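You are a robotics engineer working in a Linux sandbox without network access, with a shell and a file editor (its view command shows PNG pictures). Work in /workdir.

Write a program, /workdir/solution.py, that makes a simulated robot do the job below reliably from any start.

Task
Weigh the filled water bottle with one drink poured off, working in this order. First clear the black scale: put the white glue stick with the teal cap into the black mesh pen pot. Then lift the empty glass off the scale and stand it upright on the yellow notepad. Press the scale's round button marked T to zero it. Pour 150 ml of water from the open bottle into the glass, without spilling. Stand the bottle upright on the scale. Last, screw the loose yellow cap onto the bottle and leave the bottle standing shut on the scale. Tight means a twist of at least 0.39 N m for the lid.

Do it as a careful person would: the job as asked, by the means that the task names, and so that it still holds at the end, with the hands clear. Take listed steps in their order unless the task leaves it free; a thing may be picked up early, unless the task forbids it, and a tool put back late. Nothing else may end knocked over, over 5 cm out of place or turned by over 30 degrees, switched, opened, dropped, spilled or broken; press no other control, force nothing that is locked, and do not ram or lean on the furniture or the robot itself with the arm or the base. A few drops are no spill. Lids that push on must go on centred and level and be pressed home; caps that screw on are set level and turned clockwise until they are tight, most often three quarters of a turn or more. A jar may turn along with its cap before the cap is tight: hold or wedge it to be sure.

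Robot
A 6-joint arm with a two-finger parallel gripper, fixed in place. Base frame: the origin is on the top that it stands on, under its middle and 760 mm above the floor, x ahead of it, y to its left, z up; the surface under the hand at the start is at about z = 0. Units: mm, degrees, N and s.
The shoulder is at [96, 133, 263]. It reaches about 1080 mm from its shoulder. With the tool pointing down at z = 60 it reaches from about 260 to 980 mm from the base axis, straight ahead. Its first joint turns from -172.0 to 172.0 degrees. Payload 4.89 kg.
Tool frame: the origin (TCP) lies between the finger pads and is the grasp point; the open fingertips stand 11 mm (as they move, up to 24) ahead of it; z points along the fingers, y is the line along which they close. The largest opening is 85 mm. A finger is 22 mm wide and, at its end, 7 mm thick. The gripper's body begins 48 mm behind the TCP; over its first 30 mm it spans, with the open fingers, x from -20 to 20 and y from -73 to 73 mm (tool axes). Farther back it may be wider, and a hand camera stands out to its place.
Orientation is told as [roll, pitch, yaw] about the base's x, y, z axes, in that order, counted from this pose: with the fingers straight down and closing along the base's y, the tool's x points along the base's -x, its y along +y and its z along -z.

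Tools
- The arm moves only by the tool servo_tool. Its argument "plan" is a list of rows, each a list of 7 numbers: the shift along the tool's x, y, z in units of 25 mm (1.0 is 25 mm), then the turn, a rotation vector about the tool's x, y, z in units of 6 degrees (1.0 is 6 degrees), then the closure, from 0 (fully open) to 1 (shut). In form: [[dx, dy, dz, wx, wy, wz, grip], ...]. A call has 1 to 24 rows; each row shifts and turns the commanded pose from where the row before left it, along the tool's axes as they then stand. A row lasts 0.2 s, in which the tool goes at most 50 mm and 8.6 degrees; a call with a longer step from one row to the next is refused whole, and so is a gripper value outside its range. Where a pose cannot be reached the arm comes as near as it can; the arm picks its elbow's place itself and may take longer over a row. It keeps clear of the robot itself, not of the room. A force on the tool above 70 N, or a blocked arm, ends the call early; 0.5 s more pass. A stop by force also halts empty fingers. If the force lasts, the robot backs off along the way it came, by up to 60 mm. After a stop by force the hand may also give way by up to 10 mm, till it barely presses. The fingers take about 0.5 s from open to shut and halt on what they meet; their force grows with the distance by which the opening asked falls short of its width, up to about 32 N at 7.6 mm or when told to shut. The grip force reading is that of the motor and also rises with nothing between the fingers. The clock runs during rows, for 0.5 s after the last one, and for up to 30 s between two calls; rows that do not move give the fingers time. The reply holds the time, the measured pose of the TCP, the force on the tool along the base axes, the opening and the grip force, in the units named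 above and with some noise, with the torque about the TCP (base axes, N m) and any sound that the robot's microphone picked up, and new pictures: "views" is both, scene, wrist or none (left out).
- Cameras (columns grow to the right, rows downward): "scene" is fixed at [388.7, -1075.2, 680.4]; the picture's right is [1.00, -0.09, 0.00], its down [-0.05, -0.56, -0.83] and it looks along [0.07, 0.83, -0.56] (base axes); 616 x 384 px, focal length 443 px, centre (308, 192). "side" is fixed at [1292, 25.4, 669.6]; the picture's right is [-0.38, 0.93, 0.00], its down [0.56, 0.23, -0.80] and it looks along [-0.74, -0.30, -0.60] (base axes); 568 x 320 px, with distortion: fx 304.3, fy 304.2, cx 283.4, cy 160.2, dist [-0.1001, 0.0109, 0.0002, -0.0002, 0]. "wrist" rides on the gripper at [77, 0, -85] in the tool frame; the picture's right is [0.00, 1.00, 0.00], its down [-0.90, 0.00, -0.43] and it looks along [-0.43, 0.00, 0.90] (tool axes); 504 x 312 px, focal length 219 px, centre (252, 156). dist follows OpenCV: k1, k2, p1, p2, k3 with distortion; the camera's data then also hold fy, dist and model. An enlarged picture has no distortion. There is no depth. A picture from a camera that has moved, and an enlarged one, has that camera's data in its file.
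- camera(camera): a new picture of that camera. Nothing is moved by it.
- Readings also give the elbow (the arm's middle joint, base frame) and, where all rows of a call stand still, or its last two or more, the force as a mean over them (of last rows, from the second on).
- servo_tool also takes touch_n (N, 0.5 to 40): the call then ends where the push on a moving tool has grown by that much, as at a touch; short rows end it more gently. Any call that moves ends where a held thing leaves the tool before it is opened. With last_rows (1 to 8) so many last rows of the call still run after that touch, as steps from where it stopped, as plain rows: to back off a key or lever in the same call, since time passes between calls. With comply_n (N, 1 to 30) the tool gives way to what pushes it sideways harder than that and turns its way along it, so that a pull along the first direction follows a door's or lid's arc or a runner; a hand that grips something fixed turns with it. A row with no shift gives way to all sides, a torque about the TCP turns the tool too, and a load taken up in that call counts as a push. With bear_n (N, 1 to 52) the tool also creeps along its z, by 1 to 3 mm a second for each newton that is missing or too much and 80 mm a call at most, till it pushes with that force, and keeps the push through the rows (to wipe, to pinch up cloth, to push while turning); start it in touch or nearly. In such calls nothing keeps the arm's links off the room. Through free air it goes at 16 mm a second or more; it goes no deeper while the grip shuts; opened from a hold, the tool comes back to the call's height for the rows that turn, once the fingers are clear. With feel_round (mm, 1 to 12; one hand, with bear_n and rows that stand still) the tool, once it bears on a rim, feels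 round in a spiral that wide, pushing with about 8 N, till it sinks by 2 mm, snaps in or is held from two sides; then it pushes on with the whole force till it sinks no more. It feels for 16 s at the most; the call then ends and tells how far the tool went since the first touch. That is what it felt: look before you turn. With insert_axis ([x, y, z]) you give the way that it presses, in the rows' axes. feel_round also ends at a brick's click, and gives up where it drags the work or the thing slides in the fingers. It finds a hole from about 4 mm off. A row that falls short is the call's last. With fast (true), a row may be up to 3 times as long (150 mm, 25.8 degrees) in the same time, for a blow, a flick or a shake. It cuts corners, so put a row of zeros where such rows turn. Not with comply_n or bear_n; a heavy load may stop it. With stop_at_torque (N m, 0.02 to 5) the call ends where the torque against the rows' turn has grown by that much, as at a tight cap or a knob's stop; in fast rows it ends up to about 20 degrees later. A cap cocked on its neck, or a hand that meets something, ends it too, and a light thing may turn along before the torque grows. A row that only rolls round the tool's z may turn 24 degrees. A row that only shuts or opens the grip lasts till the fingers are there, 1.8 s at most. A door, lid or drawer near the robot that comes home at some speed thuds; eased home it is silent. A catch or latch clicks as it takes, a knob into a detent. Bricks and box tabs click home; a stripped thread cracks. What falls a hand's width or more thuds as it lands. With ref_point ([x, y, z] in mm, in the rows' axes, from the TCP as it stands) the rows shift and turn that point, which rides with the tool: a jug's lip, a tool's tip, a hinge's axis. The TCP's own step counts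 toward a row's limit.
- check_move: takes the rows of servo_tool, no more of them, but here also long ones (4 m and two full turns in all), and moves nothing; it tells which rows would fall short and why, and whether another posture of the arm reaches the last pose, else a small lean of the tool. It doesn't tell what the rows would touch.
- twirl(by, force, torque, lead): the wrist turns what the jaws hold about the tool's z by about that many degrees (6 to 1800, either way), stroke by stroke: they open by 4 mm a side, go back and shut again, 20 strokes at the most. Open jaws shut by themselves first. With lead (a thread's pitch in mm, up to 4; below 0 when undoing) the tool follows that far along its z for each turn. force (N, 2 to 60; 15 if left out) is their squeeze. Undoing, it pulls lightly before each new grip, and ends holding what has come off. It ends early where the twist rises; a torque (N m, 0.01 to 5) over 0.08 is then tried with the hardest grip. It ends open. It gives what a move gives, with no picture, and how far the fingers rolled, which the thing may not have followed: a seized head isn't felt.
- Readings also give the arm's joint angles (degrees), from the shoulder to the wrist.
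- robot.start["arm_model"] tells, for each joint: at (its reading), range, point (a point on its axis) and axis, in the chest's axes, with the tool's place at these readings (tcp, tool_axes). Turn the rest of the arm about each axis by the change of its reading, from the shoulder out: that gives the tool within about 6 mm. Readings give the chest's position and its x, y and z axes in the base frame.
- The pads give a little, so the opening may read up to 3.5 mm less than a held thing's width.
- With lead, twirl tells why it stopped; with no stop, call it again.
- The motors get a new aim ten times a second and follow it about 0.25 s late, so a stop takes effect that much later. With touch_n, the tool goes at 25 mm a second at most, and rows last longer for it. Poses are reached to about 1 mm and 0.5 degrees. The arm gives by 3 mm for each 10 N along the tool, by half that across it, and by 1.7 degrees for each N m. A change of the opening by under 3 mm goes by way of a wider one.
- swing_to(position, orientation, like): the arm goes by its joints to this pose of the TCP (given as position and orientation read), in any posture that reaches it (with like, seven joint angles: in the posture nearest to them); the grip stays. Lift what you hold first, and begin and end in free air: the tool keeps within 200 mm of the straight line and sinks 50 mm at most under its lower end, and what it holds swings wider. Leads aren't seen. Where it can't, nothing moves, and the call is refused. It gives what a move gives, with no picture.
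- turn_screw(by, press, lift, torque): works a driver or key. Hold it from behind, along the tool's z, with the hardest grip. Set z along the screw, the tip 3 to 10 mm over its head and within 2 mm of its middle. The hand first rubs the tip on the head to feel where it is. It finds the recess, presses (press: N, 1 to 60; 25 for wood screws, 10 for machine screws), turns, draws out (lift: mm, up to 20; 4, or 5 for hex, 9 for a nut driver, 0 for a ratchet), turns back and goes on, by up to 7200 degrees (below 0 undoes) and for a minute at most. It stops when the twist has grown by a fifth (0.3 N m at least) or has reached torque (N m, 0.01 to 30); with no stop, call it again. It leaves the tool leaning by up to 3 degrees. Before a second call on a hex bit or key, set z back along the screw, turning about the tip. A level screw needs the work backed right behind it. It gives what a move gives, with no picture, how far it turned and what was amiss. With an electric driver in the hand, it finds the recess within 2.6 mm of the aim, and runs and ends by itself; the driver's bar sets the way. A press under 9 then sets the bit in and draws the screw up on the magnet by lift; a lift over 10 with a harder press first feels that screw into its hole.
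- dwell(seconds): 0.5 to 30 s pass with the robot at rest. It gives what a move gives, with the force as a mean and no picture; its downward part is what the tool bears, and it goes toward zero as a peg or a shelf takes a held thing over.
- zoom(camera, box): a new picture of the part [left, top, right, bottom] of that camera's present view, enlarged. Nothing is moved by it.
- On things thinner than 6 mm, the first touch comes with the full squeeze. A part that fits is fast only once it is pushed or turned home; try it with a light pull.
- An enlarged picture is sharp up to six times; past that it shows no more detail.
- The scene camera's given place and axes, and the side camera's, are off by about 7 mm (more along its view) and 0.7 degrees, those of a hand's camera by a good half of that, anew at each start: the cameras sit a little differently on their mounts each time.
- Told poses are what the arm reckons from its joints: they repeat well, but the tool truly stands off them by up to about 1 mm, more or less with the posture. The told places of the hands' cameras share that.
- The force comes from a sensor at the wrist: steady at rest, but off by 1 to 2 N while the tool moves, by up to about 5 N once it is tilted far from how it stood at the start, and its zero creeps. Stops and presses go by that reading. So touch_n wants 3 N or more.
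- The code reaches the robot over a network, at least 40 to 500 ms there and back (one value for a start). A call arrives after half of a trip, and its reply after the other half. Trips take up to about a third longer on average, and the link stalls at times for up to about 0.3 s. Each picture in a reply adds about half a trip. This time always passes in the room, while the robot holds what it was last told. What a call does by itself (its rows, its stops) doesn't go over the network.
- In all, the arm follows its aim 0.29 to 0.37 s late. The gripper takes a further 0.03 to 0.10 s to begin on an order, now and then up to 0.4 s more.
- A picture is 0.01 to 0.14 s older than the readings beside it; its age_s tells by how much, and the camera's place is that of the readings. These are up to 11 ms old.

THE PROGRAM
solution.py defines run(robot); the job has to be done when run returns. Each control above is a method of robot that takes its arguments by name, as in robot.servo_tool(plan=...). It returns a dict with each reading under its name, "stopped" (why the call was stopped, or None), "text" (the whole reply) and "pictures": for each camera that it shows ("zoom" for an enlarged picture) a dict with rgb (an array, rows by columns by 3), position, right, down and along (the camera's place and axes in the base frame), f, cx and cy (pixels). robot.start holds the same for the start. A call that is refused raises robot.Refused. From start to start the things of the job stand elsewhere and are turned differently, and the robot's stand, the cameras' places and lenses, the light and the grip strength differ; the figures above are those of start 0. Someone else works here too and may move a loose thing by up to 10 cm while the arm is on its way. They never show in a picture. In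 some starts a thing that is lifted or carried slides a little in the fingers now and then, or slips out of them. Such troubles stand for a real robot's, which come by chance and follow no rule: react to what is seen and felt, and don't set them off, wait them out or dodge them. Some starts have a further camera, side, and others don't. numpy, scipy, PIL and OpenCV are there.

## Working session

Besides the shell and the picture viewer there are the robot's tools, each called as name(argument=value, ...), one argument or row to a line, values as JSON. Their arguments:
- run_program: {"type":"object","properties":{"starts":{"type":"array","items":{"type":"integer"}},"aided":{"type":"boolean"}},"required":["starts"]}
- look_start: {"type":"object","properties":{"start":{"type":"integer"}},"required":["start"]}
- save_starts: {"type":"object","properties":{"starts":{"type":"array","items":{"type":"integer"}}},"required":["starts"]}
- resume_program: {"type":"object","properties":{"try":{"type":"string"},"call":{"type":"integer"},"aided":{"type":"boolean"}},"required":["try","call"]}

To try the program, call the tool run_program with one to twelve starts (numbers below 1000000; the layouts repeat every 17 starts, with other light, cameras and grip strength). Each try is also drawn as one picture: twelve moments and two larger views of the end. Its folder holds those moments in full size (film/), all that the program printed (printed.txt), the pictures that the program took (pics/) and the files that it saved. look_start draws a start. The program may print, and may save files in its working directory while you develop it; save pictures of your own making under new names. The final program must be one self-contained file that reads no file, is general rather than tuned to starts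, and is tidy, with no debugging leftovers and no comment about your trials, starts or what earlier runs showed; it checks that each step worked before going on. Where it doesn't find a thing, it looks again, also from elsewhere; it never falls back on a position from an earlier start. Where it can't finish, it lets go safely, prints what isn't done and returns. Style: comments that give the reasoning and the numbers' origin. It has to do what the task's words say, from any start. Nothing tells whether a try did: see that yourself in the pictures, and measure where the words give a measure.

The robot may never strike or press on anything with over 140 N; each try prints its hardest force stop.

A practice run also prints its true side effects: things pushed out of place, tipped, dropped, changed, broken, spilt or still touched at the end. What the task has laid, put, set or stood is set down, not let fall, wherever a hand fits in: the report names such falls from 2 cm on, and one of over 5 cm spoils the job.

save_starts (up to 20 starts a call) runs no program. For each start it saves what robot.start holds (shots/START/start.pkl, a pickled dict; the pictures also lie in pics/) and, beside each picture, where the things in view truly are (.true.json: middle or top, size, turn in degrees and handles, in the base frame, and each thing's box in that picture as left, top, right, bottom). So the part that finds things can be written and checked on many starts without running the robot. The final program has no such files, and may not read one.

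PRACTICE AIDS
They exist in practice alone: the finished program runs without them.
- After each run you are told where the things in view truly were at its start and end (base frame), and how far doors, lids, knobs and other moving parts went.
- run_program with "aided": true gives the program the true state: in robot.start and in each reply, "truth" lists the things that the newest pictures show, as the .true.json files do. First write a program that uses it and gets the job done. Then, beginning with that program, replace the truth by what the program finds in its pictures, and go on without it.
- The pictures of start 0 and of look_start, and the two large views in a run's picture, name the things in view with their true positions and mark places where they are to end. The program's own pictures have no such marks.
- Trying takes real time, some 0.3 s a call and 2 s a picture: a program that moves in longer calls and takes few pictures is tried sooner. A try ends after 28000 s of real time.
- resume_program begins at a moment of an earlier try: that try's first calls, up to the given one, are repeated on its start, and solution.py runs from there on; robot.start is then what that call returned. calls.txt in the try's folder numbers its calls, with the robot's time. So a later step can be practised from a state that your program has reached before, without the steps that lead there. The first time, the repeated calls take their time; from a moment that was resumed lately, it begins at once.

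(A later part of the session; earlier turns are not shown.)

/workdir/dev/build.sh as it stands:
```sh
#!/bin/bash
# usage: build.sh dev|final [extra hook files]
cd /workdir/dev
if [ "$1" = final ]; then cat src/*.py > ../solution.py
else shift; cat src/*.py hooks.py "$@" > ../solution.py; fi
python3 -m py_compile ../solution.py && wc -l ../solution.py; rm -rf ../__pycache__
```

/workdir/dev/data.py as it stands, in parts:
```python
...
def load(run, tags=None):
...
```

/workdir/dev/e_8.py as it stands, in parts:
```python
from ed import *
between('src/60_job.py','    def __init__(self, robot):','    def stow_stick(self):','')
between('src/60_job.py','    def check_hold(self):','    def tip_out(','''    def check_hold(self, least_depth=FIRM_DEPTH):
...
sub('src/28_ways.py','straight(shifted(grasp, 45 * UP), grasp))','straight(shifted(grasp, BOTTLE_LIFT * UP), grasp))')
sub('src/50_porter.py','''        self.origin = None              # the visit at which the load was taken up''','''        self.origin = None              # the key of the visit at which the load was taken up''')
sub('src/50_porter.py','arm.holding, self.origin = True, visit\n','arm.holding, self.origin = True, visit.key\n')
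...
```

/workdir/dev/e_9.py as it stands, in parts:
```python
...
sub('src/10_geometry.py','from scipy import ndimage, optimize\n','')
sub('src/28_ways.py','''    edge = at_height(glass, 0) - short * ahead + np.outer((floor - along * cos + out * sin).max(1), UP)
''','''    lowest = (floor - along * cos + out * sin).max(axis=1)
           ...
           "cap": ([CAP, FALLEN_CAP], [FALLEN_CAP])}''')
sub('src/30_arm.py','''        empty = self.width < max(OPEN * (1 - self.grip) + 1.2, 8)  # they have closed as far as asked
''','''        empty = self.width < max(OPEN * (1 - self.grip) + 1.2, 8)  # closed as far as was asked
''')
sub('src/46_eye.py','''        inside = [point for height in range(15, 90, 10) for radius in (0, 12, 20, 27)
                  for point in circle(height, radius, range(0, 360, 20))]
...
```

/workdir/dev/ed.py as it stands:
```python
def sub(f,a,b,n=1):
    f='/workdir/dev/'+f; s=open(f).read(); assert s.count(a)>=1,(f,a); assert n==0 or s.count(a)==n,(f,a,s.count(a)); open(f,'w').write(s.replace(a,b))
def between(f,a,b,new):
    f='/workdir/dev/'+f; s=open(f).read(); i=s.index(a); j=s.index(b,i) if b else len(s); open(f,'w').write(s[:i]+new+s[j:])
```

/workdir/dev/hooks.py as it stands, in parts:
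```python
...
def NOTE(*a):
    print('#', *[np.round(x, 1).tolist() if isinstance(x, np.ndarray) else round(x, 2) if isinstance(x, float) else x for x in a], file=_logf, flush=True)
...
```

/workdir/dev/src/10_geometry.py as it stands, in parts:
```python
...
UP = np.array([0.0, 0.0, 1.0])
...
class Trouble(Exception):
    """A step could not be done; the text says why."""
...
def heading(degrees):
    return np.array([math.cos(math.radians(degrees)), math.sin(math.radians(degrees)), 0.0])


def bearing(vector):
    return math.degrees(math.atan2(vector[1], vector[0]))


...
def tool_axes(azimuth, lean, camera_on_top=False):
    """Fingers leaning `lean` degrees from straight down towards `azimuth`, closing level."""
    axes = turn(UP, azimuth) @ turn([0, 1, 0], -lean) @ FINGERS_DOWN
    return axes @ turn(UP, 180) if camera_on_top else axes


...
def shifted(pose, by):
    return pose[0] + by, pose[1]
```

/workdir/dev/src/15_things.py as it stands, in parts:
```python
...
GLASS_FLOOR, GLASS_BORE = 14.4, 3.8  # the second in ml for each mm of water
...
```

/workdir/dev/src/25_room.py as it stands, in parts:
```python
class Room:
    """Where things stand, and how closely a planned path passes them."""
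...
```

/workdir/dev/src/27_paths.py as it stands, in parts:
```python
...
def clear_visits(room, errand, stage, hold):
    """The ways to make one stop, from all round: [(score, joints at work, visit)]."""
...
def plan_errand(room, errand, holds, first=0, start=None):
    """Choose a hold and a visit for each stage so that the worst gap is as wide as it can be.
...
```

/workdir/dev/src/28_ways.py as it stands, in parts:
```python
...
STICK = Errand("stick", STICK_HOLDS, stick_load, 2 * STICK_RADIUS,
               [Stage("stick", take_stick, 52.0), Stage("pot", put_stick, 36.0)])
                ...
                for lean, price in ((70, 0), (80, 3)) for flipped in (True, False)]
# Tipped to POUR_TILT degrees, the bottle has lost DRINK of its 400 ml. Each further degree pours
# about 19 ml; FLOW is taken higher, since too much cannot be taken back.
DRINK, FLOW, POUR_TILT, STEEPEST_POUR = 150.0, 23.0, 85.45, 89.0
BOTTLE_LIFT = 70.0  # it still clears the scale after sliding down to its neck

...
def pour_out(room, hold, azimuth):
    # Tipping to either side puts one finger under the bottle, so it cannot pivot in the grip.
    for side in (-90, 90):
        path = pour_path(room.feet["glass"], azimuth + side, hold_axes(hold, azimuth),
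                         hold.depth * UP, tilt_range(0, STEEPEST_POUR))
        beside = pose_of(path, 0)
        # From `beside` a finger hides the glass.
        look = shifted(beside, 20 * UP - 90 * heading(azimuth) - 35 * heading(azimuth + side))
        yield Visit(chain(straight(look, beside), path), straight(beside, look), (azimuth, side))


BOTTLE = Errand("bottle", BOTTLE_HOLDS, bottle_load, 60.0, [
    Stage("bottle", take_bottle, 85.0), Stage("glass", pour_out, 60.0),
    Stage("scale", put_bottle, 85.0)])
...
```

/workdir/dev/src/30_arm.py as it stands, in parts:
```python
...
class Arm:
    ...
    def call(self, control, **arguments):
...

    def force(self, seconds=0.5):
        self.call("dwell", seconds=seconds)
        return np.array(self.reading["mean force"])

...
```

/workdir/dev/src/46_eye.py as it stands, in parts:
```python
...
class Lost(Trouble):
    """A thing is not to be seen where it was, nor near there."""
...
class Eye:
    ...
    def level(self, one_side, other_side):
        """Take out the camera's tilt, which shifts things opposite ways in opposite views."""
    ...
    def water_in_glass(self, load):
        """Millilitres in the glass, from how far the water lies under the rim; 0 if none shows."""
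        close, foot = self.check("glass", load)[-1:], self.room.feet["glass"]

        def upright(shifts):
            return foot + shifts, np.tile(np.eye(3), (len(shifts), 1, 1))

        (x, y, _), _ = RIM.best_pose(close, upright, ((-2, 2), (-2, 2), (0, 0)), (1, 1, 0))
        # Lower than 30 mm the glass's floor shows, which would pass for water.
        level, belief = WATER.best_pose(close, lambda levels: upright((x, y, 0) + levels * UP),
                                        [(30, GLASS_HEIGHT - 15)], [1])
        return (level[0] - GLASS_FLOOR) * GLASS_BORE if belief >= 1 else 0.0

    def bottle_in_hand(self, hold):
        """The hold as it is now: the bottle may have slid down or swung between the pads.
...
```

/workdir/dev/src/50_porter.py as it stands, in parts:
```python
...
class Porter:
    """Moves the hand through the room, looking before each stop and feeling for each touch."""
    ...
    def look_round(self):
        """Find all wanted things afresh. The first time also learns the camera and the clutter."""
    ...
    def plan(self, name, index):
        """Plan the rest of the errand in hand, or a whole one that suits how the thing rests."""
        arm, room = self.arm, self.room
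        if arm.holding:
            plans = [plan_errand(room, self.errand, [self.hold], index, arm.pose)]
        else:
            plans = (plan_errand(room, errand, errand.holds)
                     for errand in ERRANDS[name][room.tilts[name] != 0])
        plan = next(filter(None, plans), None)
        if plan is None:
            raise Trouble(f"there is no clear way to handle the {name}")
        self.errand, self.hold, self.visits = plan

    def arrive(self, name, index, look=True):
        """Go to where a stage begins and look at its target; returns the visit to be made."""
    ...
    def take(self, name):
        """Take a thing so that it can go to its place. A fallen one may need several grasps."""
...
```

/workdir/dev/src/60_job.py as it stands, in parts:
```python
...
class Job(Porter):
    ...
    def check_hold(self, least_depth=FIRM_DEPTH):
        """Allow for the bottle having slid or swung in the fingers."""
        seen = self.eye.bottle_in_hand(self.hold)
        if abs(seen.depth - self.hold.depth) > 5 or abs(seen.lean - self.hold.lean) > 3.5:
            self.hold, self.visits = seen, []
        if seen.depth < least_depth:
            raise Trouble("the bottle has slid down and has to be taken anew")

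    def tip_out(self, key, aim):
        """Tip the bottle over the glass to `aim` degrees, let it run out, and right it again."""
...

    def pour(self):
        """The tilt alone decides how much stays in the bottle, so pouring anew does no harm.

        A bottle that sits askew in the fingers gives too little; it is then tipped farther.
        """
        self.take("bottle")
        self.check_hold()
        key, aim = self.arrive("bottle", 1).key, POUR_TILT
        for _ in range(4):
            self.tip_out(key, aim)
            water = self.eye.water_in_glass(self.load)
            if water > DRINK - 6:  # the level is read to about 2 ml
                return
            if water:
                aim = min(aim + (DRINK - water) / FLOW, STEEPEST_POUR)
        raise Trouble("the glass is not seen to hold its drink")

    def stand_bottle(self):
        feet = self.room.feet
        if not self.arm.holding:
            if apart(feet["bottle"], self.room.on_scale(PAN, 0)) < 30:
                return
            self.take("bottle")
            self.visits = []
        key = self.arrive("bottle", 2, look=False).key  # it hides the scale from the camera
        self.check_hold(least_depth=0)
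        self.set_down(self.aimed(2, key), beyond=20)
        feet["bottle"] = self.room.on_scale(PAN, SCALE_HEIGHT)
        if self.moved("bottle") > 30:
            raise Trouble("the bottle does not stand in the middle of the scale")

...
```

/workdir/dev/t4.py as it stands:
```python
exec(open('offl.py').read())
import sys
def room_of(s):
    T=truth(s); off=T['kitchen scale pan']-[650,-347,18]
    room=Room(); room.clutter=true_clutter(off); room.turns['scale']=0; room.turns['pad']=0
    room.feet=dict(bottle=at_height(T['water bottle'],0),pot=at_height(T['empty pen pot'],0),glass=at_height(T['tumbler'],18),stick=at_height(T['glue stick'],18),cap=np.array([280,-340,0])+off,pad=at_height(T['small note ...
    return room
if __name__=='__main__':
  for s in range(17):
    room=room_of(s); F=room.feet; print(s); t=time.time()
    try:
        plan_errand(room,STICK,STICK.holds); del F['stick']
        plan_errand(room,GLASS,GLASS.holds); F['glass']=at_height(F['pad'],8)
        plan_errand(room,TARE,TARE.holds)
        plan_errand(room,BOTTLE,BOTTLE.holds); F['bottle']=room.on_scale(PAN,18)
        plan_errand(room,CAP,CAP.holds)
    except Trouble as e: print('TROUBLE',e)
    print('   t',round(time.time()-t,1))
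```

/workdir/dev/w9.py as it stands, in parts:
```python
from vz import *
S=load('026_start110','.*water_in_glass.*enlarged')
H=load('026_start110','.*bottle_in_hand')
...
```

View /workdir/v/m.png

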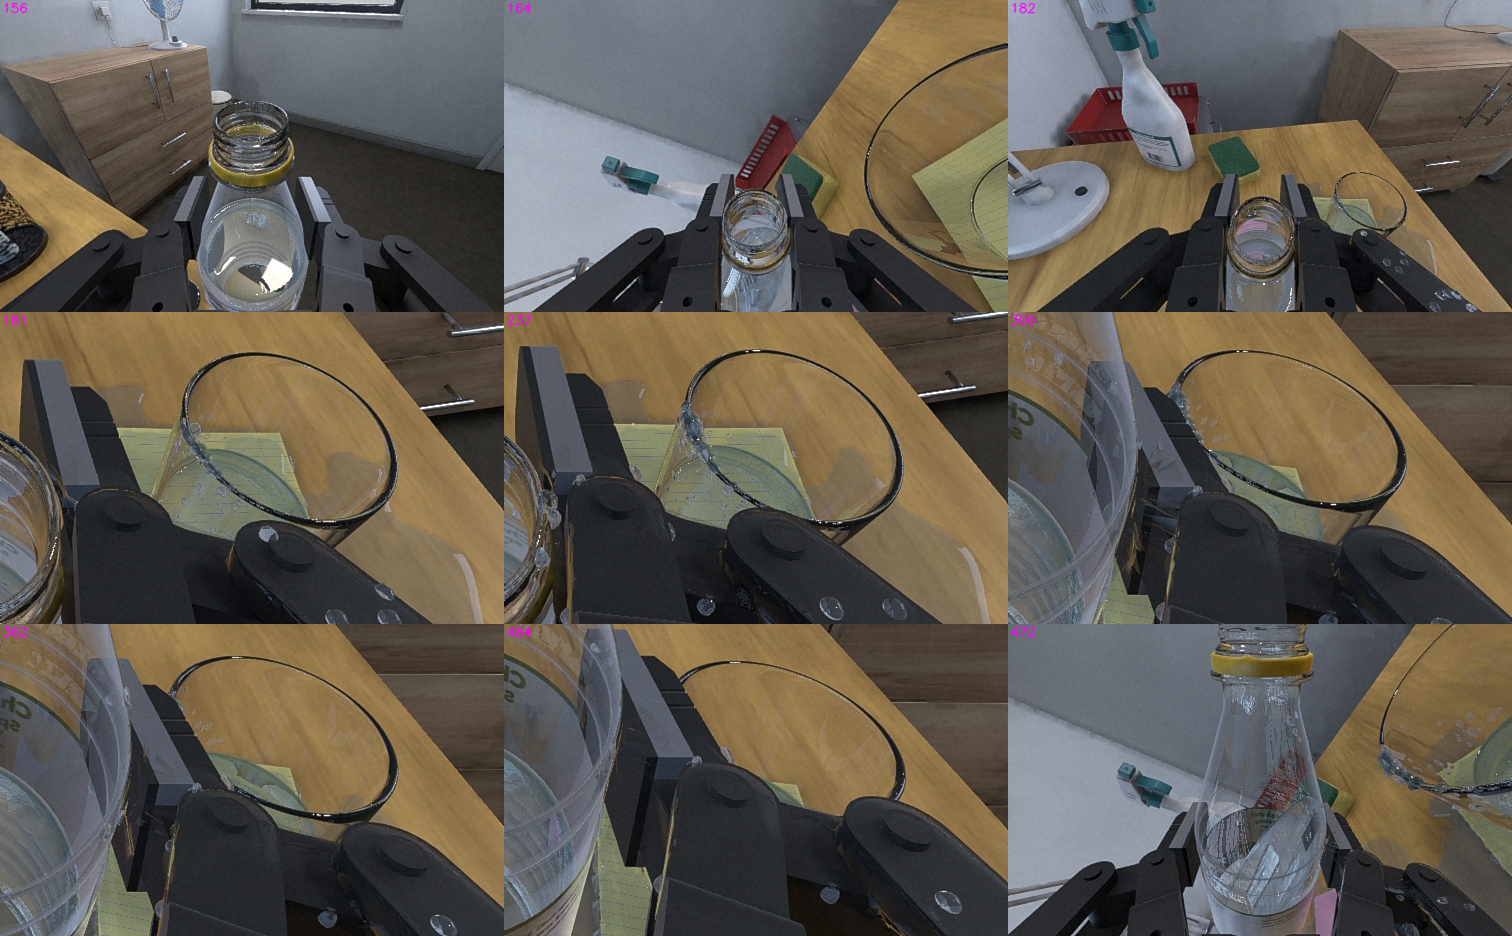

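```bash
cd /workdir/dev; grep -B7 -A8 "TROUBLE Trouble the arm was stopped" ../runs/026_start105/log.txt | cut -c1-170; echo; grep -h "^1[5-6][0-9] .* sv\|held water" ../runs/026_start110/log.txt | head -14 | cut -c1-130
cat > t12.py <<'E'
exec(open('offl.py').read())
from data import load
import re
for run in ('026_start9','026_start103','026_start105','026_start110'):
    s=load(run,'.*look_round.*')[-1]; log=open('../runs/%s/log.txt'%run).read()
    room=Room(); room.clutter=cKDTree(np.load('../runs/%s/clutter.npy'%run))
    for m in re.finditer(r'# saw (\w+) (\[.*?\])',log[:log.index('# SHIFT')]): room.feet[m[1]]=np.array(eval(m[2]))
    room.turns=dict(s['turns'])
    for m in list(re.finditer(r'# SHIFT (\w+) \[.*?\] (\[.*?\])',log))[:2]: room.feet[m[1]]=np.array(eval(m[2]))
    print(run,{k:np.round(v[:2]).tolist() for k,v in room.feet.items()})
    print('  ',[[len(clear_visits(room,STICK,st,h)) for st in STICK.stages] for h in STICK.holds])
E
python3 t12.py
```

```text
# saw bottle [173.7, -398.6, 0.0] belief 2.63 err [-0.3, -1.6, 0.0]
155 315.0 sv  4 p 189.2,-357.1,145.8 o 0.1,69.8,70.1 F -0.5,-0.6,0.8 M 0.11,-0.05,0.11 w 84.4 0.1
156 318.8 sv touch_n=5 14 p 173.9,-398.5,117.2 o 1.1,70.2,71 F 0.5,-0.3,0.9 M 0.12,-0.01,0 w 84.4 0.0
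# SLIDE 30 (82.0,)
157 321.5 sv  9 p 174.3,-398.6,147.9 o 1.1,70.2,71 F -0.5,-0.7,1.4 M 0.19,-0.1,0.09 w 84.4 0.1
158 323.6 sv  1 p 173.8,-398.5,148.4 o 0.9,70.2,70.7 F -0.63,-0.08,3.58 M 0,0.15,0.04 w 58.4 33.2
159 325.6 sv  14 p 173.3,-398.9,140.9 o -0.2,70.8,69.9 F 0.1,-0.9,1.2 M 0.15,-0.06,0.01 w 59.1 33.0 | stopped in row 6: the force on the tool passed its limit at 70 N (th
# TROUBLE Trouble the arm was stopped: stopped in row 6: the force on the tool passed its limit at 70 N (the readings are from after the stop); the commanded pose is now 
160 327.5 sv  5 p 173.8,-398.7,189.4 o 0,70.1,69.7 F -0.1,-0.4,-3.7 M 0.02,-0.02,0.06 w 59.1 32.9
161 331.6 sv touch_n=3.5 19 p 173.9,-399.1,141.1 o 0.1,70.1,70.2 F -0.4,-1.3,-2.9 M 0.2,-0.08,0.07 w 59.1 33.0 | stopped in row 16: the force on the tool changed by as mu
# touch 23.1
162 333.0 sv  1 p 174,-399,141.3 o 0.1,70.1,70.2 F 0.11,-0.77,0.22 M 0.13,-0.02,0.02 w 84.9 0.1
163 336.2 sv  11 p 202.9,-318.9,172.3 o 0.1,70.1,70.2 F 0.3,-1.2,1.1 M 0.18,-0.04,-0.03 w 84.9 0.1
164 picture camera 
165 337.9 sv  1 p 202.9,-318.9,172.2 o 0,70.1,70.2 F 0.54,-0.76,1.33 M 0.18,-0.05,-0.01 w 84.9 0.0
166 343.1 sv  21 p 588.9,-211.1,544.8 o -66.5,84.9,118.3 F -2.5,-2.9,-2.1 M 0.02,-0.38,0.41 w 84.9 0.1

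151 284.9 sv  4 p 484.4,-424.6,137.7 o -0.2,80.1,119.4 F -2.5,0.1,-1.4 M -0.13,-0.15,0.31 w 84.4 0.0
152 288.6 sv touch_n=5 14 p 508.1,-466.8,118.4 o -0.2,80.1,119.9 F -2.1,0.6,-0.4 M -0.03,-0.08,0.21 w 84.4 0.1
153 291.3 sv  9 p 508.1,-466.5,148.1 o -0.2,80.1,119.9 F -2.4,-0.5,-2 M -0.18,-0.21,0.31 w 84.4 0.0
154 293.5 sv  1 p 508.1,-466.2,148.4 o 0,80.2,120.1 F -1.85,-0.19,-0.91 M -0.11,-0.12,0.27 w 56.4 43.1
155 297.2 sv  14 p 508.1,-466.9,187.4 o 0.7,79.6,120.9 F -1.9,-0.3,-5.9 M -0.14,-0.16,0.26 w 49.6 42.6
#   held water bottle [-51.4, 0.5, 10.3] tilt 3
157 301.8 sv  16 p 734.4,-371.5,328.4 o 0.5,79.9,145.6 F -2.4,0,-5.4 M -0.07,-0.21,0.24 w 49.2 41.0
158 305.9 sv  16 p 922,-196.5,224.4 o 0.4,75.4,170.5 F -1.9,-0.3,-4.5 M 0,-0.15,0.16 w 49.2 39.9
#   held water bottle [-52.4, 0.9, 10.7] tilt 1
#   held water bottle [-52.4, 0.9, 10.7] tilt 1
162 311.0 sv  14 p 999.6,-258.3,202.3 o -45.7,62.9,127.5 F -1.7,-0.6,-5.4 M -0.13,-0.27,0.17 w 25.2 43.3
163 314.7 sv  14 p 998.1,-270.9,144.2 o -80.6,25.4,101.5 F -1.5,-0.9,-5 M -0.41,-0.15,0.18 w 25.2 44.1
#   held water bottle [-84.4, 3.3, 20.8] tilt 61
165 317.1 sv  5 p 997.8,-271.5,132.6 o -82.1,20.5,100.9 F -2.1,-1.1,-5.6 M -0.42,-0.23,0.2 w 25.2 43.6
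026_start9 {'scale': [600.0, -316.0], 'pad': [826.0, -96.0], 'pot': [1030.0, -239.0], 'bottle': [437.0, -253.0], 'glass': [562.0, -259.0], 'stick': [546.0, -349.0], 'cap': [229.0, -291.0]}
   [[34, 0], [34, 0], [31, 0], [35, 0], [28, 8], [33, 6], [22, 8], [25, 6], [17, 8], [18, 5], [13, 8], [13, 5]]
026_start103 {'scale': [650.0, -365.0], 'pad': [876.0, -146.0], 'pot': [914.0, -340.0], 'bottle': [314.0, -427.0], 'glass': [612.0, -329.0], 'stick': [676.0, -394.0], 'cap': [279.0, -341.0]}
   [[34, 0], [34, 0], [34, 14], [34, 13], [32, 16], [30, 15], [15, 13], [17, 11], [11, 7], [13, 7], [10, 4], [10, 4]]
026_start105 {'scale': [650.0, -365.0], 'pad': [876.0, -146.0], 'pot': [937.0, -324.0], 'bottle': [174.0, -397.0], 'glass': [621.0, -353.0], 'stick': [690.0, -280.0], 'cap': [280.0, -340.0]}
   [[34, 0], [34, 0], [34, 11], [34, 9], [34, 15], [34, 13], [20, 12], [23, 10], [15, 7], [19, 7], [12, 4], [11, 4]]
026_start110 {'scale': [649.0, -366.0], 'pad': [986.0, -340.0], 'pot': [910.0, -371.0], 'bottle': [508.0, -466.0], 'glass': [628.0, -328.0], 'stick': [594.0, -424.0], 'cap': [280.0, -340.0]}
   [[22, 0], [22, 0], [17, 0], [20, 0], [15, 0], [18, 0], [7, 0], [12, 0], [6, 0], [10, 0], [4, 0], [4, 0]]
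```

```bash
cd /workdir/dev; cat >> t12.py <<'E'
    try: plan_errand(room,STICK,STICK.holds)
    except Trouble as e: print('   no way')
    P=room.clutter.data
    for n in ('stick','pot'):
        near=P[np.hypot(*(P[:,:2]-room.feet[n][:2]).T)<130]; print('   near',n,len(near),near[:6].tolist())
    print('  ',[l[:110] for l in log.split('\n') if l.startswith(('# plan stick','# saw stick','# saw pot','# TROUBLE'))][:9])
E
python3 t12.py
```

```text
026_start9 {'scale': [600.0, -316.0], 'pad': [826.0, -96.0], 'pot': [1030.0, -239.0], 'bottle': [437.0, -253.0], 'glass': [562.0, -259.0], 'stick': [546.0, -349.0], 'cap': [229.0, -291.0]}
   [[34, 0], [34, 0], [31, 0], [35, 0], [28, 8], [33, 6], [22, 8], [25, 6], [17, 8], [18, 5], [13, 8], [13, 5]]
   # stick (30, 10, 11.5) 0 0 0 [70, 20] [37, 57] [(33, 234)]
   near stick 0 []
   near pot 70 [[1010.0, -120.0, 40.0], [1050.0, -120.0, 40.0], [1070.0, -180.0, 40.0], [1070.0, -180.0, 50.0], [1070.0, -170.0, 40.0], [1080.0, -170.0, 40.0]]
   ['# saw pot [1050.2, -308.7, 0.0] belief 1.69 err [-0.8, 1.3, 0.0]', '# saw pot [1052.9, -310.5, 0.0] belief 1.87 err [1.9, -0.5, 0.0]', '# saw stick [646.1, -350.3, 18.0] belief 1.78 err [0.1, -0.3, 0.0]', '# plan stick (30, 10, 11.5, 5.0, False, False, 0) [70, 20] None', '# saw stick [647.4, -349.5, 18.0] belief 1.89 err [1.4, 0.5, 0.0]', '# plan stick (30, 10, 11.5, 5.0, False, False, 0) [40, 20] None', '# saw stick [646.8, -350.6, 18.0] belief 1.89 err [0.8, -0.6, 0.0]', '# saw stick [646.6, -350.8, 18.0] belief 1.86 err [0.6, -0.8, 0.0]', '# saw pot [1054.6, -312.0, 0.0] belief 1.73 err [3.6, -2.0, 0.0]']
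026_start103 {'scale': [650.0, -365.0], 'pad': [876.0, -146.0], 'pot': [914.0, -340.0], 'bottle': [314.0, -427.0], 'glass': [612.0, -329.0], 'stick': [676.0, -394.0], 'cap': [279.0, -341.0]}
   [[34, 0], [34, 0], [34, 14], [34, 13], [32, 16], [30, 15], [15, 13], [17, 11], [11, 7], [13, 7], [10, 4], [10, 4]]
   # stick (15, 10, 11.5) 0 0 0 [-50, -40] [37, 141] [(33, 260)]
   near stick 0 []
   near pot 0 []
   ['# saw pot [950.0, -426.8, 0.0] belief 1.79 err [1.0, 0.2, 0.0]', '# saw pot [950.7, -427.0, 0.0] belief 1.85 err [1.7, -0.0, 0.0]', '# saw stick [582.8, -413.0, 18.0] belief 1.67 err [0.8, -0.0, 0.0]', '# plan stick (15, 10, 11.5, 2.5, False, False, 0) [-50, -40] None', '# saw stick [582.0, -413.3, 18.0] belief 1.87 err [-0.0, -0.3, 0.0]', '# plan stick (15, 10, 11.5, 2.5, False, False, 0) [-110, -50] None', '# saw stick [582.2, -412.9, 18.0] belief 1.72 err [0.2, 0.1, 0.0]', '# saw stick [581.8, -414.1, 18.0] belief 1.65 err [-0.2, -1.1, 0.0]', '# saw pot [950.1, -427.9, 0.0] belief 1.36 err [1.1, -0.9, 0.0]']
026_start105 {'scale': [650.0, -365.0], 'pad': [876.0, -146.0], 'pot': [937.0, -324.0], 'bottle': [174.0, -397.0], 'glass': [621.0, -353.0], 'stick': [690.0, -280.0], 'cap': [280.0, -340.0]}
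   [[34, 0], [34, 0], [34, 11], [34, 9], [34, 15], [34, 13], [20, 12], [23, 10], [15, 7], [19, 7], [12, 4], [11, 4]]
   # stick (15, 10, 11.5) 0 0 0 [-100, -60] [35, 133] [(33, 260)]
   near stick 0 []
   near pot 0 []
   ['# saw pot [999.1, -387.9, 0.0] belief 1.85 err [2.1, -0.9, 0.0]', '# saw pot [999.3, -387.2, 0.0] belief 1.86 err [2.3, -0.2, 0.0]', '# saw stick [611.8, -272.2, 18.0] belief 1.69 err [0.8, -0.2, 0.0]', '# plan stick (15, 10, 11.5, 2.5, False, False, 0) [-100, -60] None', '# saw stick [611.6, -271.7, 18.0] belief 1.8 err [0.6, 0.3, 0.0]', '# plan stick (15, 10, 11.5, 2.5, False, False, 0) [-80, -20] None', '# saw stick [611.8, -272.6, 18.0] belief 1.86 err [0.8, -0.6, 0.0]', '# saw stick [612.0, -274.2, 18.0] belief 1.78 err [1.0, -2.2, 0.0]', '# saw pot [999.5, -388.8, 0.0] belief 1.51 err [2.5, -1.8, 0.0]']
026_start110 {'scale': [649.0, -366.0], 'pad': [986.0, -340.0], 'pot': [910.0, -371.0], 'bottle': [508.0, -466.0], 'glass': [628.0, -328.0], 'stick': [594.0, -424.0], 'cap': [280.0, -340.0]}
   [[22, 0], [22, 0], [17, 0], [20, 0], [15, 0], [18, 0], [7, 0], [12, 0], [6, 0], [10, 0], [4, 0], [4, 0]]
   no way
   near stick 0 []
   near pot 2 [[910.0, -380.0, 40.0], [900.0, -370.0, 40.0]]
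   ['# saw pot [821.5, -385.3, 0.0] belief 1.82 err [0.5, -1.3, 0.0]', '# saw pot [821.5, -385.1, 0.0] belief 1.85 err [0.5, -1.1, 0.0]', '# saw stick [671.1, -422.4, 18.0] belief 1.68 err [0.1, -0.4, 0.0]', '# plan stick none', '# TROUBLE Trouble there is no clear way to handle the stick', '# saw pot [821.8, -385.2, 0.0] belief 1.85 err [0.8, -1.2, 0.0]', '# saw stick [671.6, -422.5, 18.0] belief 1.68 err [0.6, -0.5, 0.0]', '# plan stick (0, 10, 11.5, 0.0, False, False, 0) [-50, -40] None', '# saw stick [671.4, -422.0, 18.0] belief 1.92 err [0.4, 0.0, 0.0]']
```

```bash
cd /workdir/dev; cat > e_10.py <<'E'
from ed import *
sub('src/60_job.py','''        seen = self.eye.bottle_in_hand(self.hold)
''','''        if self.arm.width > 56:
            seen = self.eye.bottle_in_hand(self.hold)
        else:  # the pads are on its tapering top, where the opening tells the depth
            seen = self.hold._replace(depth=np.interp(self.arm.width, (25, 56), (21, 64)))
''')
between('src/60_job.py','    def pour(self):','    def stand_bottle','''    def pour(self):
        """The tilt decides how much stays in the bottle, so pouring anew does little harm.

        A bottle that sits askew in the fingers gives too little; it is then tipped farther.
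        """
        self.take("bottle")
        self.check_hold()
        key, aim = self.arrive("bottle", 1).key, POUR_TILT
        for _ in range(4):
            self.tip_out(key, aim)
            short = DRINK - DRIBBLE - self.eye.water_in_glass(self.load)
            if short < 0:
                return
            aim = min(aim + short / FLOW, STEEPEST_POUR)
        raise Trouble("there is too little water in the glass")

''')
between('src/28_ways.py','# Tipped to POUR_TILT','BOTTLE_LIFT =','''# Tipped to POUR_TILT degrees, the bottle has lost DRINK of its 400 ml. The stream dies away
# slowly, so tipping it a second time gives DRIBBLE ml more, and FLOW ml for each further degree.
POUR_TILT, STEEPEST_POUR = 85.45, 89.0
DRINK, DRIBBLE, FLOW = 150.0, 7.0, 20.0
''')
sub('src/28_ways.py','''        # From `beside` a finger hides the glass.
        look = shifted(beside, 20 * UP - 90 * heading(azimuth) - 35 * heading(azimuth + side))
''','''        # From `beside`, or with a flatter hand, a finger hides the glass.
        look = (beside[0] + 20 * UP - 90 * heading(azimuth) - 35 * heading(azimuth + side),
                tool_axes(azimuth, min(hold.lean, 70), hold.camera_on_top))
''')
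sub('src/46_eye.py','''lies under the rim; 0 if none shows."""''','''lies under the rim."""''')
sub('src/46_eye.py','''        return (level[0] - GLASS_FLOOR) * GLASS_BORE if belief >= 1 else 0.0
''','''        if belief < 1:
            raise Lost("no water is to be seen in the glass")
        return (level[0] - GLASS_FLOOR) * GLASS_BORE
''')
sub('src/50_porter.py','''        if arm.holding:
            with contextlib.suppress(Dropped):
''','''        if arm.holding:
            if name == "bottle":  # it may have stood at the desk's very edge
                room.feet[name] = room.feet[name] - 15 * heading(bearing(room.feet[name]))
            with contextlib.suppress(Dropped):
''')
E
python3 e_10.py; python3 t4.py > t4.new2 2>&1; diff t4.new t4.new2 | grep -v "  t " | grep "^[<>]"; sed -n '/def tip_out/,/def pour/p' src/60_job.py
```

```text
<    # bottle (80, 95.0, 0) 1 1 0 [-80, (-50, 90), -70] [23, 30, 61] [(29, 200), (35, 206)]
>    # bottle (80, 95.0, 0) 1 1 0 [-80, (-50, 90), -70] [23, 30, 61] [(35, 241), (35, 206)]
    def tip_out(self, key, aim):
        """Tip the bottle over the glass to `aim` degrees, let it run out, and right it again."""
        arm, azimuth, toward = self.arm, key[0], sum(key)

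        def tilt():
            axis = arm.pose[1] @ hold_axes(self.hold, 0).T @ UP
            return math.degrees(math.atan2(axis @ heading(toward), axis[2]))

        def tip(end, spin):
            self.drive(pour_path(self.room.feet["glass"], toward, hold_axes(self.hold, azimuth),
                                 self.hold.depth * UP, tilt_range(max(tilt(), 0), end)),
                       speed=80, spin=spin)

        self.check_hold()
        try:
            tip(DRY_TILT - 5, 20)
            self.check_hold()
            tip(DRY_TILT, 20)
            tip(aim - 1, 3)
            # The arm misses by up to half a degree, so the last degree is crept up on.
            for _ in range(4):
                arm.force(1)
                if tilt() > aim - 0.1:
                    break
                tip(0.3 * tilt() + 0.7 * aim, 2)
            arm.force(8)
        finally:
            tip(0, 20)
        self.drive(self.aimed(1, key).outward, speed=80)

    def pour(self):
```

```bash
cd /workdir/dev; python3 - <<'E'
from ed import *
sub('src/60_job.py','                arm.force(1)\n','                arm.call("dwell", seconds=1)\n')
sub('src/60_job.py','            arm.force(8)\n','            arm.call("dwell", seconds=8)\n')
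sub('src/30_arm.py','''    def force(self, seconds=0.5):
        self.call("dwell", seconds=seconds)''','''    def force(self):
        self.call("dwell", seconds=0.5)''')
E
grep -l "plan bottle (80" ../runs/0[12]*/log.txt | sed 's/.*runs.//; s/.log.txt//' | tr '\n' ' '
cat > x6.py <<'E'
# the first grasp of the bottle is made too high, without the program knowing
_DONE = set()
def _aimed(self, index, key, inner=Porter.aimed):
    if self.errand is BOTTLE and index == 0 and not self.arm.holding and 'slid' not in _DONE and _sys._getframe(1).f_code.co_name == 'grasp':
        _DONE.add('slid'); up = (16, 24, 30)[round(float(self.arm.robot.start['pictures']['scene']['position'][0]) * 10) % 3]
        NOTE('SLIDE', up); v = inner(self, index, key)
        return v._replace(inward=shifted(v.inward, up * UP), outward=shifted(v.outward, up * UP))
    return inner(self, index, key)
Porter.aimed = _aimed
E
./build.sh dev x6.py
```

```text
014_start10 017_start25 017_start27 024_start10 025_start25 026_start110 2040 ../solution.py
```

run_program(
  starts=[110,114,112,127],
  aided=true,
)

```text
start 110: the program ran to its end; ended at 514 s after 245 calls; force stops 0; side effects: none; picture: runs/027_start110/film.png
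truly, at the start (base frame, mm): glue stick middle [671.0, -422.0, 67.0], turned -78.0 degrees; empty pen pot middle [821.0, -384.0, 49.0], turned -142.0 degrees; tumbler middle [629.0, -328.0, 64.0], turned 118.0 degrees; small notepad middle [976.0, -337.0, 4.0], turned 79.0 degrees; kitchen scale tare button middle [705.0, -451.0, 19.0], slid to -0.0 (shut 0.0, open 2.0); water bottle middle [508.0, -466.0, 107.0], turned 18.0 degrees; kitchen scale pan top [650.0, -347.0, 18.0], turned 0.0 degrees; lid middle [280.0, -340.0, 7.0], turned 0.0 degrees
truly, at the end (base frame, mm): glue stick middle [820.0, -382.0, 53.0], turned -68.0 degrees; empty pen pot middle [821.0, -384.0, 49.0], turned -142.0 degrees; tumbler middle [988.0, -339.0, 54.0], turned 128.0 degrees; small notepad middle [976.0, -337.0, 4.0], turned 79.0 degrees; kitchen scale tare button middle [705.0, -451.0, 19.0], slid to -0.0 (shut 0.0, open 2.0); water bottle middle [649.0, -347.0, 125.0], turned 11.0 degrees; kitchen scale pan top [650.0, -347.0, 18.0], turned 0.0 degrees; lid middle [649.0, -347.0, 228.0], turned 138.0 degrees; kitchen scale middle [650.0, -365.0, 9.0], turned 0.0 degrees; well done stamp middle [460.0, -190.0, 35.0], turned 14.0 degrees
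truly, parts that move: kitchen scale tare button slides from 0 (shut) to 2 (open) mm: -0 at the start, -0 to 1.5 on the way, -0 at the end; spray bottle trigger turns from 0 (shut) to 20 (open) degrees: -0 at the start, -0 to -0 on the way, -0 at the end; desk lamp switch slides from 0 (shut) to 2 (open) mm: -0 at the start, -0 to -0 on the way, -0 at the end
Trouble: the bottle has slid down and has to be taken anew
All done.

start 114: the program ran to its end; ended at 427 s after 235 calls; force stops 0; side effects: none; picture: runs/027_start114/film.png
truly, at the start (base frame, mm): glue stick middle [699.0, -387.0, 67.0], turned 37.0 degrees; empty pen pot middle [901.0, -438.0, 49.0], turned 16.0 degrees; tumbler middle [608.0, -382.0, 64.0], turned 152.0 degrees; small notepad middle [875.0, -135.0, 4.0], turned 3.0 degrees; kitchen scale tare button middle [705.0, -451.0, 19.0], slid to -0.0 (shut 0.0, open 2.0); water bottle middle [394.0, -463.0, 107.0], turned 140.0 degrees; kitchen scale pan top [650.0, -347.0, 18.0], turned 0.0 degrees; purple flower stamp middle [421.0, -8.0, 26.0], turned 75.0 degrees; thank you stamp middle [465.0, -120.0, 35.0], turned -27.0 degrees; blue moon stamp middle [369.0, 8.0, 26.0], turned 50.0 degrees
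truly, at the end (base frame, mm): glue stick middle [900.0, -437.0, 53.0], turned 8.0 degrees; empty pen pot middle [901.0, -438.0, 49.0], turned 16.0 degrees; tumbler middle [874.0, -146.0, 54.0], turned -177.0 degrees; small notepad middle [875.0, -135.0, 4.0], turned 3.0 degrees; kitchen scale tare button middle [705.0, -451.0, 19.0], slid to -0.0 (shut 0.0, open 2.0); water bottle middle [651.0, -349.0, 125.0], turned 133.0 degrees; kitchen scale pan top [650.0, -347.0, 18.0], turned 0.0 degrees; lid middle [651.0, -349.0, 228.0], turned 138.0 degrees; kitchen scale middle [650.0, -365.0, 9.0], turned 0.0 degrees; well done stamp middle [460.0, -190.0, 35.0], turned 14.0 degrees
truly, parts that move: kitchen scale tare button slides from 0 (shut) to 2 (open) mm: -0 at the start, -0 to 1.6 on the way, -0 at the end; spray bottle trigger turns from 0 (shut) to 20 (open) degrees: -0 at the start, -0 to -0 on the way, -0 at the end; desk lamp switch slides from 0 (shut) to 2 (open) mm: -0 at the start, -0 to -0 on the way, -0 at the end
Trouble: the bottle has slid down and has to be taken anew
All done.

start 112: the program ran to its end; ended at 434 s after 230 calls; force stops 0; side effects: none; picture: runs/027_start112/film.png
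truly, at the start (base frame, mm): glue stick middle [596.0, -241.0, 67.0], turned -121.0 degrees; empty pen pot middle [747.0, -290.0, 49.0], turned 90.0 degrees; tumbler middle [552.0, -358.0, 64.0], turned 107.0 degrees; small notepad middle [825.0, -85.0, 4.0], turned 3.0 degrees; kitchen scale tare button middle [655.0, -401.0, 19.0], slid to -0.0 (shut 0.0, open 2.0); water bottle middle [316.0, -243.0, 107.0], turned 49.0 degrees; kitchen scale pan top [600.0, -297.0, 18.0], turned 0.0 degrees; pen middle [650.0, 160.0, 5.0], turned 4.0 degrees; marker pen middle [650.0, 215.0, 9.0], turned -3.0 degrees; blank sheet middle [625.0, -35.0, 0.0], its own corners [[520.0, -183.0, 0.0], [730.0, -184.0, 0.0], [730.0, 113.0, 0.0], [520.0, 113.0, 0.0]], 100% lying open; pencil middle [640.0, 280.0, 4.0], turned 2.0 degrees
truly, at the end (base frame, mm): glue stick middle [746.0, -288.0, 53.0], turned -110.0 degrees; empty pen pot middle [747.0, -290.0, 49.0], turned 90.0 degrees; tumbler middle [826.0, -96.0, 54.0], turned 147.0 degrees; small notepad middle [825.0, -85.0, 4.0], turned 3.0 degrees; kitchen scale tare button middle [655.0, -401.0, 19.0], slid to -0.0 (shut 0.0, open 2.0); water bottle middle [294.0, -216.0, 107.0], turned 55.0 degrees; kitchen scale pan top [600.0, -297.0, 18.0], turned 0.0 degrees; lid middle [230.0, -290.0, 7.0], turned 0.0 degrees; lid of the green ink pad middle [300.0, -115.0, 10.0], turned -3.0 degrees; well done stamp middle [410.0, -140.0, 35.0], turned 14.0 degrees; lid of the red ink pad middle [180.0, -110.0, 10.0], turned 4.0 degrees; red ink pad middle [178.0, -110.0, 6.0], turned 4.0 degrees; thank you stamp middle [415.0, -70.0, 35.0], turned -27.0 degrees; orange sun stamp middle [267.0, 42.0, 26.0], turned 25.0 degrees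; purple flower stamp middle [371.0, 42.0, 26.0], turned 75.0 degrees; blue moon stamp middle [319.0, 58.0, 26.0], turned 50.0 degrees
truly, parts that move: kitchen scale tare button slides from 0 (shut) to 2 (open) mm: -0 at the start, -0 to 1.4 on the way, -0 at the end; desk lamp switch slides from 0 (shut) to 2 (open) mm: -0 at the start, -0 to -0 on the way, -0 at the end
Trouble: the bottle has slid down and has to be taken anew
Trouble: the robot refused servo_tool: row 1 steps farther than a row can; nothing moved
Trouble: the robot refused servo_tool: row 1 steps farther than a row can; nothing moved
Trouble: there is no clear route for the arm
Trouble: there is no clear route for the arm
Trouble: there is no clear route for the arm
Trouble: there is no clear route for the arm
Trouble: there is no clear route for the arm
Trouble: there is no clear route for the arm
Trouble: there is no clear route for the arm
Not done: pouring 150 ml; the bottle onto the scale; screwing the cap tight

start 127: the program ran to its end; ended at 428 s after 235 calls; force stops 0; side effects: none; picture: runs/027_start127/film.png
truly, at the start (base frame, mm): glue stick middle [671.0, -422.0, 67.0], turned -78.0 degrees; empty pen pot middle [821.0, -384.0, 49.0], turned -142.0 degrees; tumbler middle [629.0, -328.0, 64.0], turned 118.0 degrees; small notepad middle [976.0, -337.0, 4.0], turned 79.0 degrees; kitchen scale tare button middle [705.0, -451.0, 19.0], slid to -0.0 (shut 0.0, open 2.0); water bottle middle [508.0, -466.0, 107.0], turned 18.0 degrees; kitchen scale pan top [650.0, -347.0, 18.0], turned 0.0 degrees; lid middle [280.0, -340.0, 7.0], turned 0.0 degrees; lid of the green ink pad middle [350.0, -165.0, 10.0], turned -3.0 degrees; lid of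 the red ink pad middle [230.0, -160.0, 10.0], turned 4.0 degrees
truly, at the end (base frame, mm): glue stick middle [821.0, -382.0, 53.0], turned -67.0 degrees; empty pen pot middle [821.0, -384.0, 49.0], turned -142.0 degrees; tumbler middle [988.0, -340.0, 54.0], turned 128.0 degrees; small notepad middle [976.0, -337.0, 4.0], turned 79.0 degrees; kitchen scale tare button middle [705.0, -451.0, 19.0], slid to -0.0 (shut 0.0, open 2.0); water bottle middle [648.0, -348.0, 125.0], turned 26.0 degrees; kitchen scale pan top [650.0, -347.0, 18.0], turned 0.0 degrees; lid middle [648.0, -348.0, 228.0], turned 144.0 degrees; kitchen scale middle [650.0, -365.0, 9.0], turned 0.0 degrees; well done stamp middle [460.0, -190.0, 35.0], turned 14.0 degrees
truly, parts that move: kitchen scale tare button slides from 0 (shut) to 2 (open) mm: -0 at the start, -0 to 1.6 on the way, -0 at the end; spray bottle trigger turns from 0 (shut) to 20 (open) degrees: -0 at the start, -0 to -0 on the way, -0 at the end; desk lamp switch slides from 0 (shut) to 2 (open) mm: -0 at the start, -0 to -0 on the way, -0 at the end
Trouble: what was held has left the fingers
All done.
```

```bash
cd /workdir/dev; for d in ../runs/027*; do echo $d; grep -h "SLIDE\|# water\|in hand" $d/log.txt | cut -c1-70 | tr '\n' ' '; echo; done; awk '/SLIDE/{p=1} p' ../runs/027_start112/log.txt | grep -v "look_round\|# saw\|zoom" | cut -c1-210 | head -70
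```

```text
../runs/027_start110
# SLIDE 30 # in hand 95.5 69.0 # in hand 95.0 69.5 # in hand 96.5 68.0 # water 156.84 # in hand 94.0 70.0 
../runs/027_start112
# SLIDE 30 # in hand 67.0 77.5 # in hand 95.0 80.5 # in hand 95.5 79.5 # in hand 96.0 78.5 # in hand 95.0 69.5 
../runs/027_start114
# SLIDE 30 # in hand 96.0 69.0 # in hand 97.0 68.0 # in hand 97.5 68.0 # water 158.87 # in hand 97.5 68.0 
../runs/027_start127
# SLIDE 30 # in hand 94.5 70.0 # in hand 95.0 69.5 # in hand 96.0 68.5 # water 155.46 # in hand 94.5 69.5 
# SLIDE 30
95 190.1 sv  9 p 307.8,-196.9,168.5 o -0.9,80,98.7 F -1.2,1.8,-2.5 M -0.38,-0.08,-0.02 w 84.7 0.1
96 193.8 sv touch_n=5 14 p 315.9,-243.4,147.4 o -0.6,79.9,99.4 F -1.5,2,-1.8 M -0.27,-0.04,0.04 w 84.7 0.1
97 195.6 sv  1 p 315.7,-244.1,148 o -0.6,80,99.4 F -1.12,2.66,-0.63 M -0.26,-0.06,-0.05 w 57.4 34.1
98 198.6 sv  11 p 316.1,-243.9,216.9 o -0.3,80,99.7 F -1.5,0.9,-6.1 M -0.27,-0.07,0.06 w 56.2 31.1
#   held water bottle [-41.2, -0.8, 7.5] tilt 1
99 picture camera pour.check_hold.bottle_in_hand
# in hand 67.0 77.5
# TROUBLE Trouble the bottle has slid down and has to be taken anew
100 200.8 sv  5 p 305.1,-235.6,217 o 0.7,77.4,100.8 F -1.1,1.4,-5.6 M -0.24,-0.05,0.01 w 56.2 31.0
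101 205.4 sv touch_n=3.5 19 p 304.8,-234.3,153 o 0.8,77.4,100.9 F -1.2,1.5,-5.6 M -0.25,-0.05,0.02 w 56.2 31.3
102 207.4 sv touch_n=3.5 14 p 305.1,-233.9,150.3 o 0.8,77.4,100.9 F -1,1.5,-6.1 M -0.29,-0.07,-0.01 w 56.2 31.0 | stopped in row 6: the force on the tool changed by as much as was asked; the commanded pose now 
# touch 4.3
103 208.6 sv  1 p 305.1,-233.9,150.4 o 0.7,77.4,100.8 F -1.26,1.29,-2.64 M -0.29,-0.08,0.03 w 84.7 0.1
#   moved water bottle [305.0, -232.0, 108.0] -> [307.0, -228.0, 107.0] tilt 0 yaw 50.0
104 211.6 sv  11 p 289.5,-147.5,169.6 o 0.7,77.4,100.8 F -1.3,0.8,-1.6 M -0.23,-0.05,0.03 w 84.7 0.0
105 picture camera 
106 213.0 sv  1 p 289.6,-147.6,169.6 o 0.8,77.4,100.9 F -1.08,0.79,-1.71 M -0.26,-0.06,-0.01 w 84.7 0.1
107 217.3 sv  17 p 587.2,-209.6,545.1 o -63.8,85.1,121.2 F -2,-0.3,0 M 0.03,0.03,0.01 w 84.7 0.0
108 219.3 swing_to   p 487,-33.8,561.3 o -114.5,84.8,120.3 F -2.7,-0.4,2.6 M -0.27,0.23,-0.19 w 84.7 0.0
109 223.7 sv  18 p 538.7,-138.4,482.9 o 57.6,3.5,-2.7 F -1.6,-0.5,2.4 M -0.22,-0.12,-0.1 w 84.7 0.1
110 228.1 sv  18 p 739.4,-343.1,426 o 0.2,0.1,89.8 F 0.4,0.1,0.1 M 0.01,0.06,0.01 w 84.7 0.0
112 230.2 sv  5 p 664.9,-343,424.6 o -0.1,0,90.3 F 0.8,0.3,-0.2 M -0.02,0.12,0 w 84.7 0.0
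114 232.4 sv  5 p 590,-343.3,425.2 o -0.2,0,89.8 F 0.8,0.2,-0.1 M -0.03,0.14,0 w 84.7 0.1
116 234.6 sv  5 p 515.2,-342.9,425 o 0.1,0,90.3 F 0.9,-0.1,0 M 0.03,0.13,-0.01 w 84.7 0.0
118 236.9 sv  5 p 440.2,-343,424.8 o 0.1,0,89.8 F 0.8,0,0 M 0.01,0.12,0 w 84.7 0.0
120 239.0 sv  5 p 364.9,-342.1,424.9 o 0.1,0,89.8 F 1,0.2,0 M -0.01,0.12,-0.03 w 84.7 0.0
122 241.1 sv  5 p 290.1,-343.4,425.3 o -0.1,0,90.3 F 0.9,0.1,0 M 0.01,0.15,-0.01 w 84.7 0.0
124 245.3 sv  15 p 342.1,-314.5,424.9 o -0.1,0,0.2 F 0.8,0,-0.2 M 0.01,0.08,0 w 84.7 0.0
125 249.1 sv  15 p 390.4,-276.8,425.7 o 0.1,0,-90.1 F 0.4,0,0 M 0.01,0.06,-0.01 w 84.7 0.1
127 251.5 sv  6 p 499.8,-266.8,425.5 o 0,0,-90.1 F 0.1,-0.3,-0.1 M 0.05,0.02,-0.01 w 84.7 0.0
129 253.9 sv  6 p 610.6,-257.2,424.5 o 0,0,-90.1 F 0.2,-0.3,-0.1 M 0.05,0.03,0 w 84.7 0.0
131 256.3 sv  6 p 719,-246.7,425.8 o 0,0,-90.1 F 0.3,0.1,0 M 0,0.03,-0.01 w 84.7 0.0
# plan bottle (80, 95.0, 0, 3, True, True, 0) [-80, (-60, 90), -70] None
133 262.6 sv  1 p 718.9,-247,425.9 o 0.1,0,-90.1 F 0.27,0.33,-0.38 M -0.05,0.05,0 w 84.7 0.1
134 267.0 sv  18 p 486.9,-34.9,561.7 o -114.9,84.8,120.5 F -2.6,-0.3,2 M -0.2,0.21,-0.2 w 84.7 0.1
135 269.0 swing_to   p 589.4,-209.7,543.5 o -66.3,85.1,118.8 F -2.3,0,0.1 M 0.03,0.03,-0.04 w 84.7 0.0
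136 273.1 sv  16 p 290.7,-145.9,263.8 o -0.3,80.1,99.7 F -0.9,1.6,-2.1 M -0.3,-0.07,-0.06 w 84.7 0.0
137 picture camera pour.take.grasp.arrive.check
139 277.0 sv  11 p 297.5,-178.6,139.4 o -0.2,80.1,99.7 F -1,1.7,-2 M -0.28,-0.06,-0.04 w 84.7 0.1
140 picture camera pour.take.grasp.check
142 279.6 sv  4 p 299.1,-181.6,137.4 o 1.8,79.7,101.7 F -1.1,1.6,-2.1 M -0.3,-0.06,0 w 84.7 0.1
143 283.2 sv touch_n=5 14 p 306.8,-229.1,118.2 o -0.2,80.1,100.1 F -1.5,2,-1.7 M -0.27,-0.07,0.02 w 84.7 0.1
144 285.4 sv  1 p 306.6,-229.7,118.5 o -0.5,80.2,99.7 F -1.18,2.47,0.06 M -0.46,-0.07,-0.03 w 59.3 34.7
145 288.4 sv  11 p 307.4,-229.2,187.2 o -0.9,79.9,98.9 F -1.6,1.7,-6.3 M -0.34,-0.09,0.04 w 59.3 34.0
#   held water bottle [-12.2, 0.2, 0.9] tilt 1
146 picture camera pour.check_hold.bottle_in_hand
# in hand 95.0 80.5
147 293.7 sv  20 p 667.6,-80.8,182.3 o 1,69.8,121 F -1,0.7,-6.1 M -0.28,-0.18,-0.03 w 59.3 33.8
#   held water bottle [-11.7, -0.1, 0.9] tilt 11
148 picture camera pour.arrive.check
#   held water bottle [-11.7, -0.1, 0.9] tilt 11
150 picture camera pour.tip_out.check_hold.bottle_in_hand
# in hand 95.5 79.5
151 298.6 sv  14 p 743.3,-144,167.3 o 63.5,68.8,-178 F -1.5,1.3,-6.1 M -0.22,-0.18,-0.01 w 59.3 34.0
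152 301.4 sv  14 p 739.7,-146.1,144.9 o 81.9,39.3,-162.9 F -1.6,1.3,-5.8 M -0.14,-0.22,0.02 w 59.3 34.4 | out of reach, approached as far as the arm can: row 10 (row 10: the arm would meet the robot's body; sho
#   held water bottle [-11.6, -0.5, 1.6] tilt 50
153 picture camera pour.tip_out.check_hold.bottle_in_hand
# in hand 96.0 78.5
154 303.2 sv  8 p 740,-146.2,144.5 o 81.5,38.6,-163.1 F -1.5,1.5,-5.8 M -0.16,-0.22,0.02 w 59.3 34.4 | out of reach, approached as far as the arm can: row 3 (row 3: the arm would meet the robot's body; short by
155 308.5 sv  22 p 740,-146.2,144.5 o 81.5,38.6,-163.1 F -1.5,1.2,-5.9 M -0.16,-0.22,0.03 w 59.3 34.2
# TROUBLE Trouble the robot refused servo_tool: row 1 steps farther than a row can; nothing moved
156 312.7 sv  16 p 744.7,-143.4,162.7 o 0.9,80,121 F -1,1.3,-6.3 M -0.27,-0.15,-0.08 w 59.3 34.3
157 317.8 sv  20 p 297.3,-218.8,188.1 o -1.5,80,98.6 F -1.3,1,-5.7 M -0.22,-0.05,0.04 w 59.3 34.1
158 322.4 sv touch_n=3.5 19 p 294.2,-220.1,126.1 o 1.3,80,101.3 F -1.1,1.3,-6.1 M -0.29,-0.08,0 w 59.3 34.4
159 324.9 sv touch_n=3.5 14 p 294.5,-219.9,119.1 o 1.4,80,101.4 F -1.5,1.5,-6.1 M -0.29,-0.06,0.06 w 59.3 34.1 | stopped in row 9: the force on the tool changed by as much as was asked; the commanded pose now l
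# touch 1.1
160 326.1 sv  1 p 294.5,-219.9,119.1 o 1.3,80,101.3 F -1.33,1.5,-2.91 M -0.26,-0.06,0.03 w 84.7 0.1
161 329.2 sv  11 p 279.7,-132.6,134.5 o 1.3,80,101.4 F -1.4,1.1,-2.1 M -0.3,-0.08,0.04 w 84.7 0.2
162 picture camera 
```

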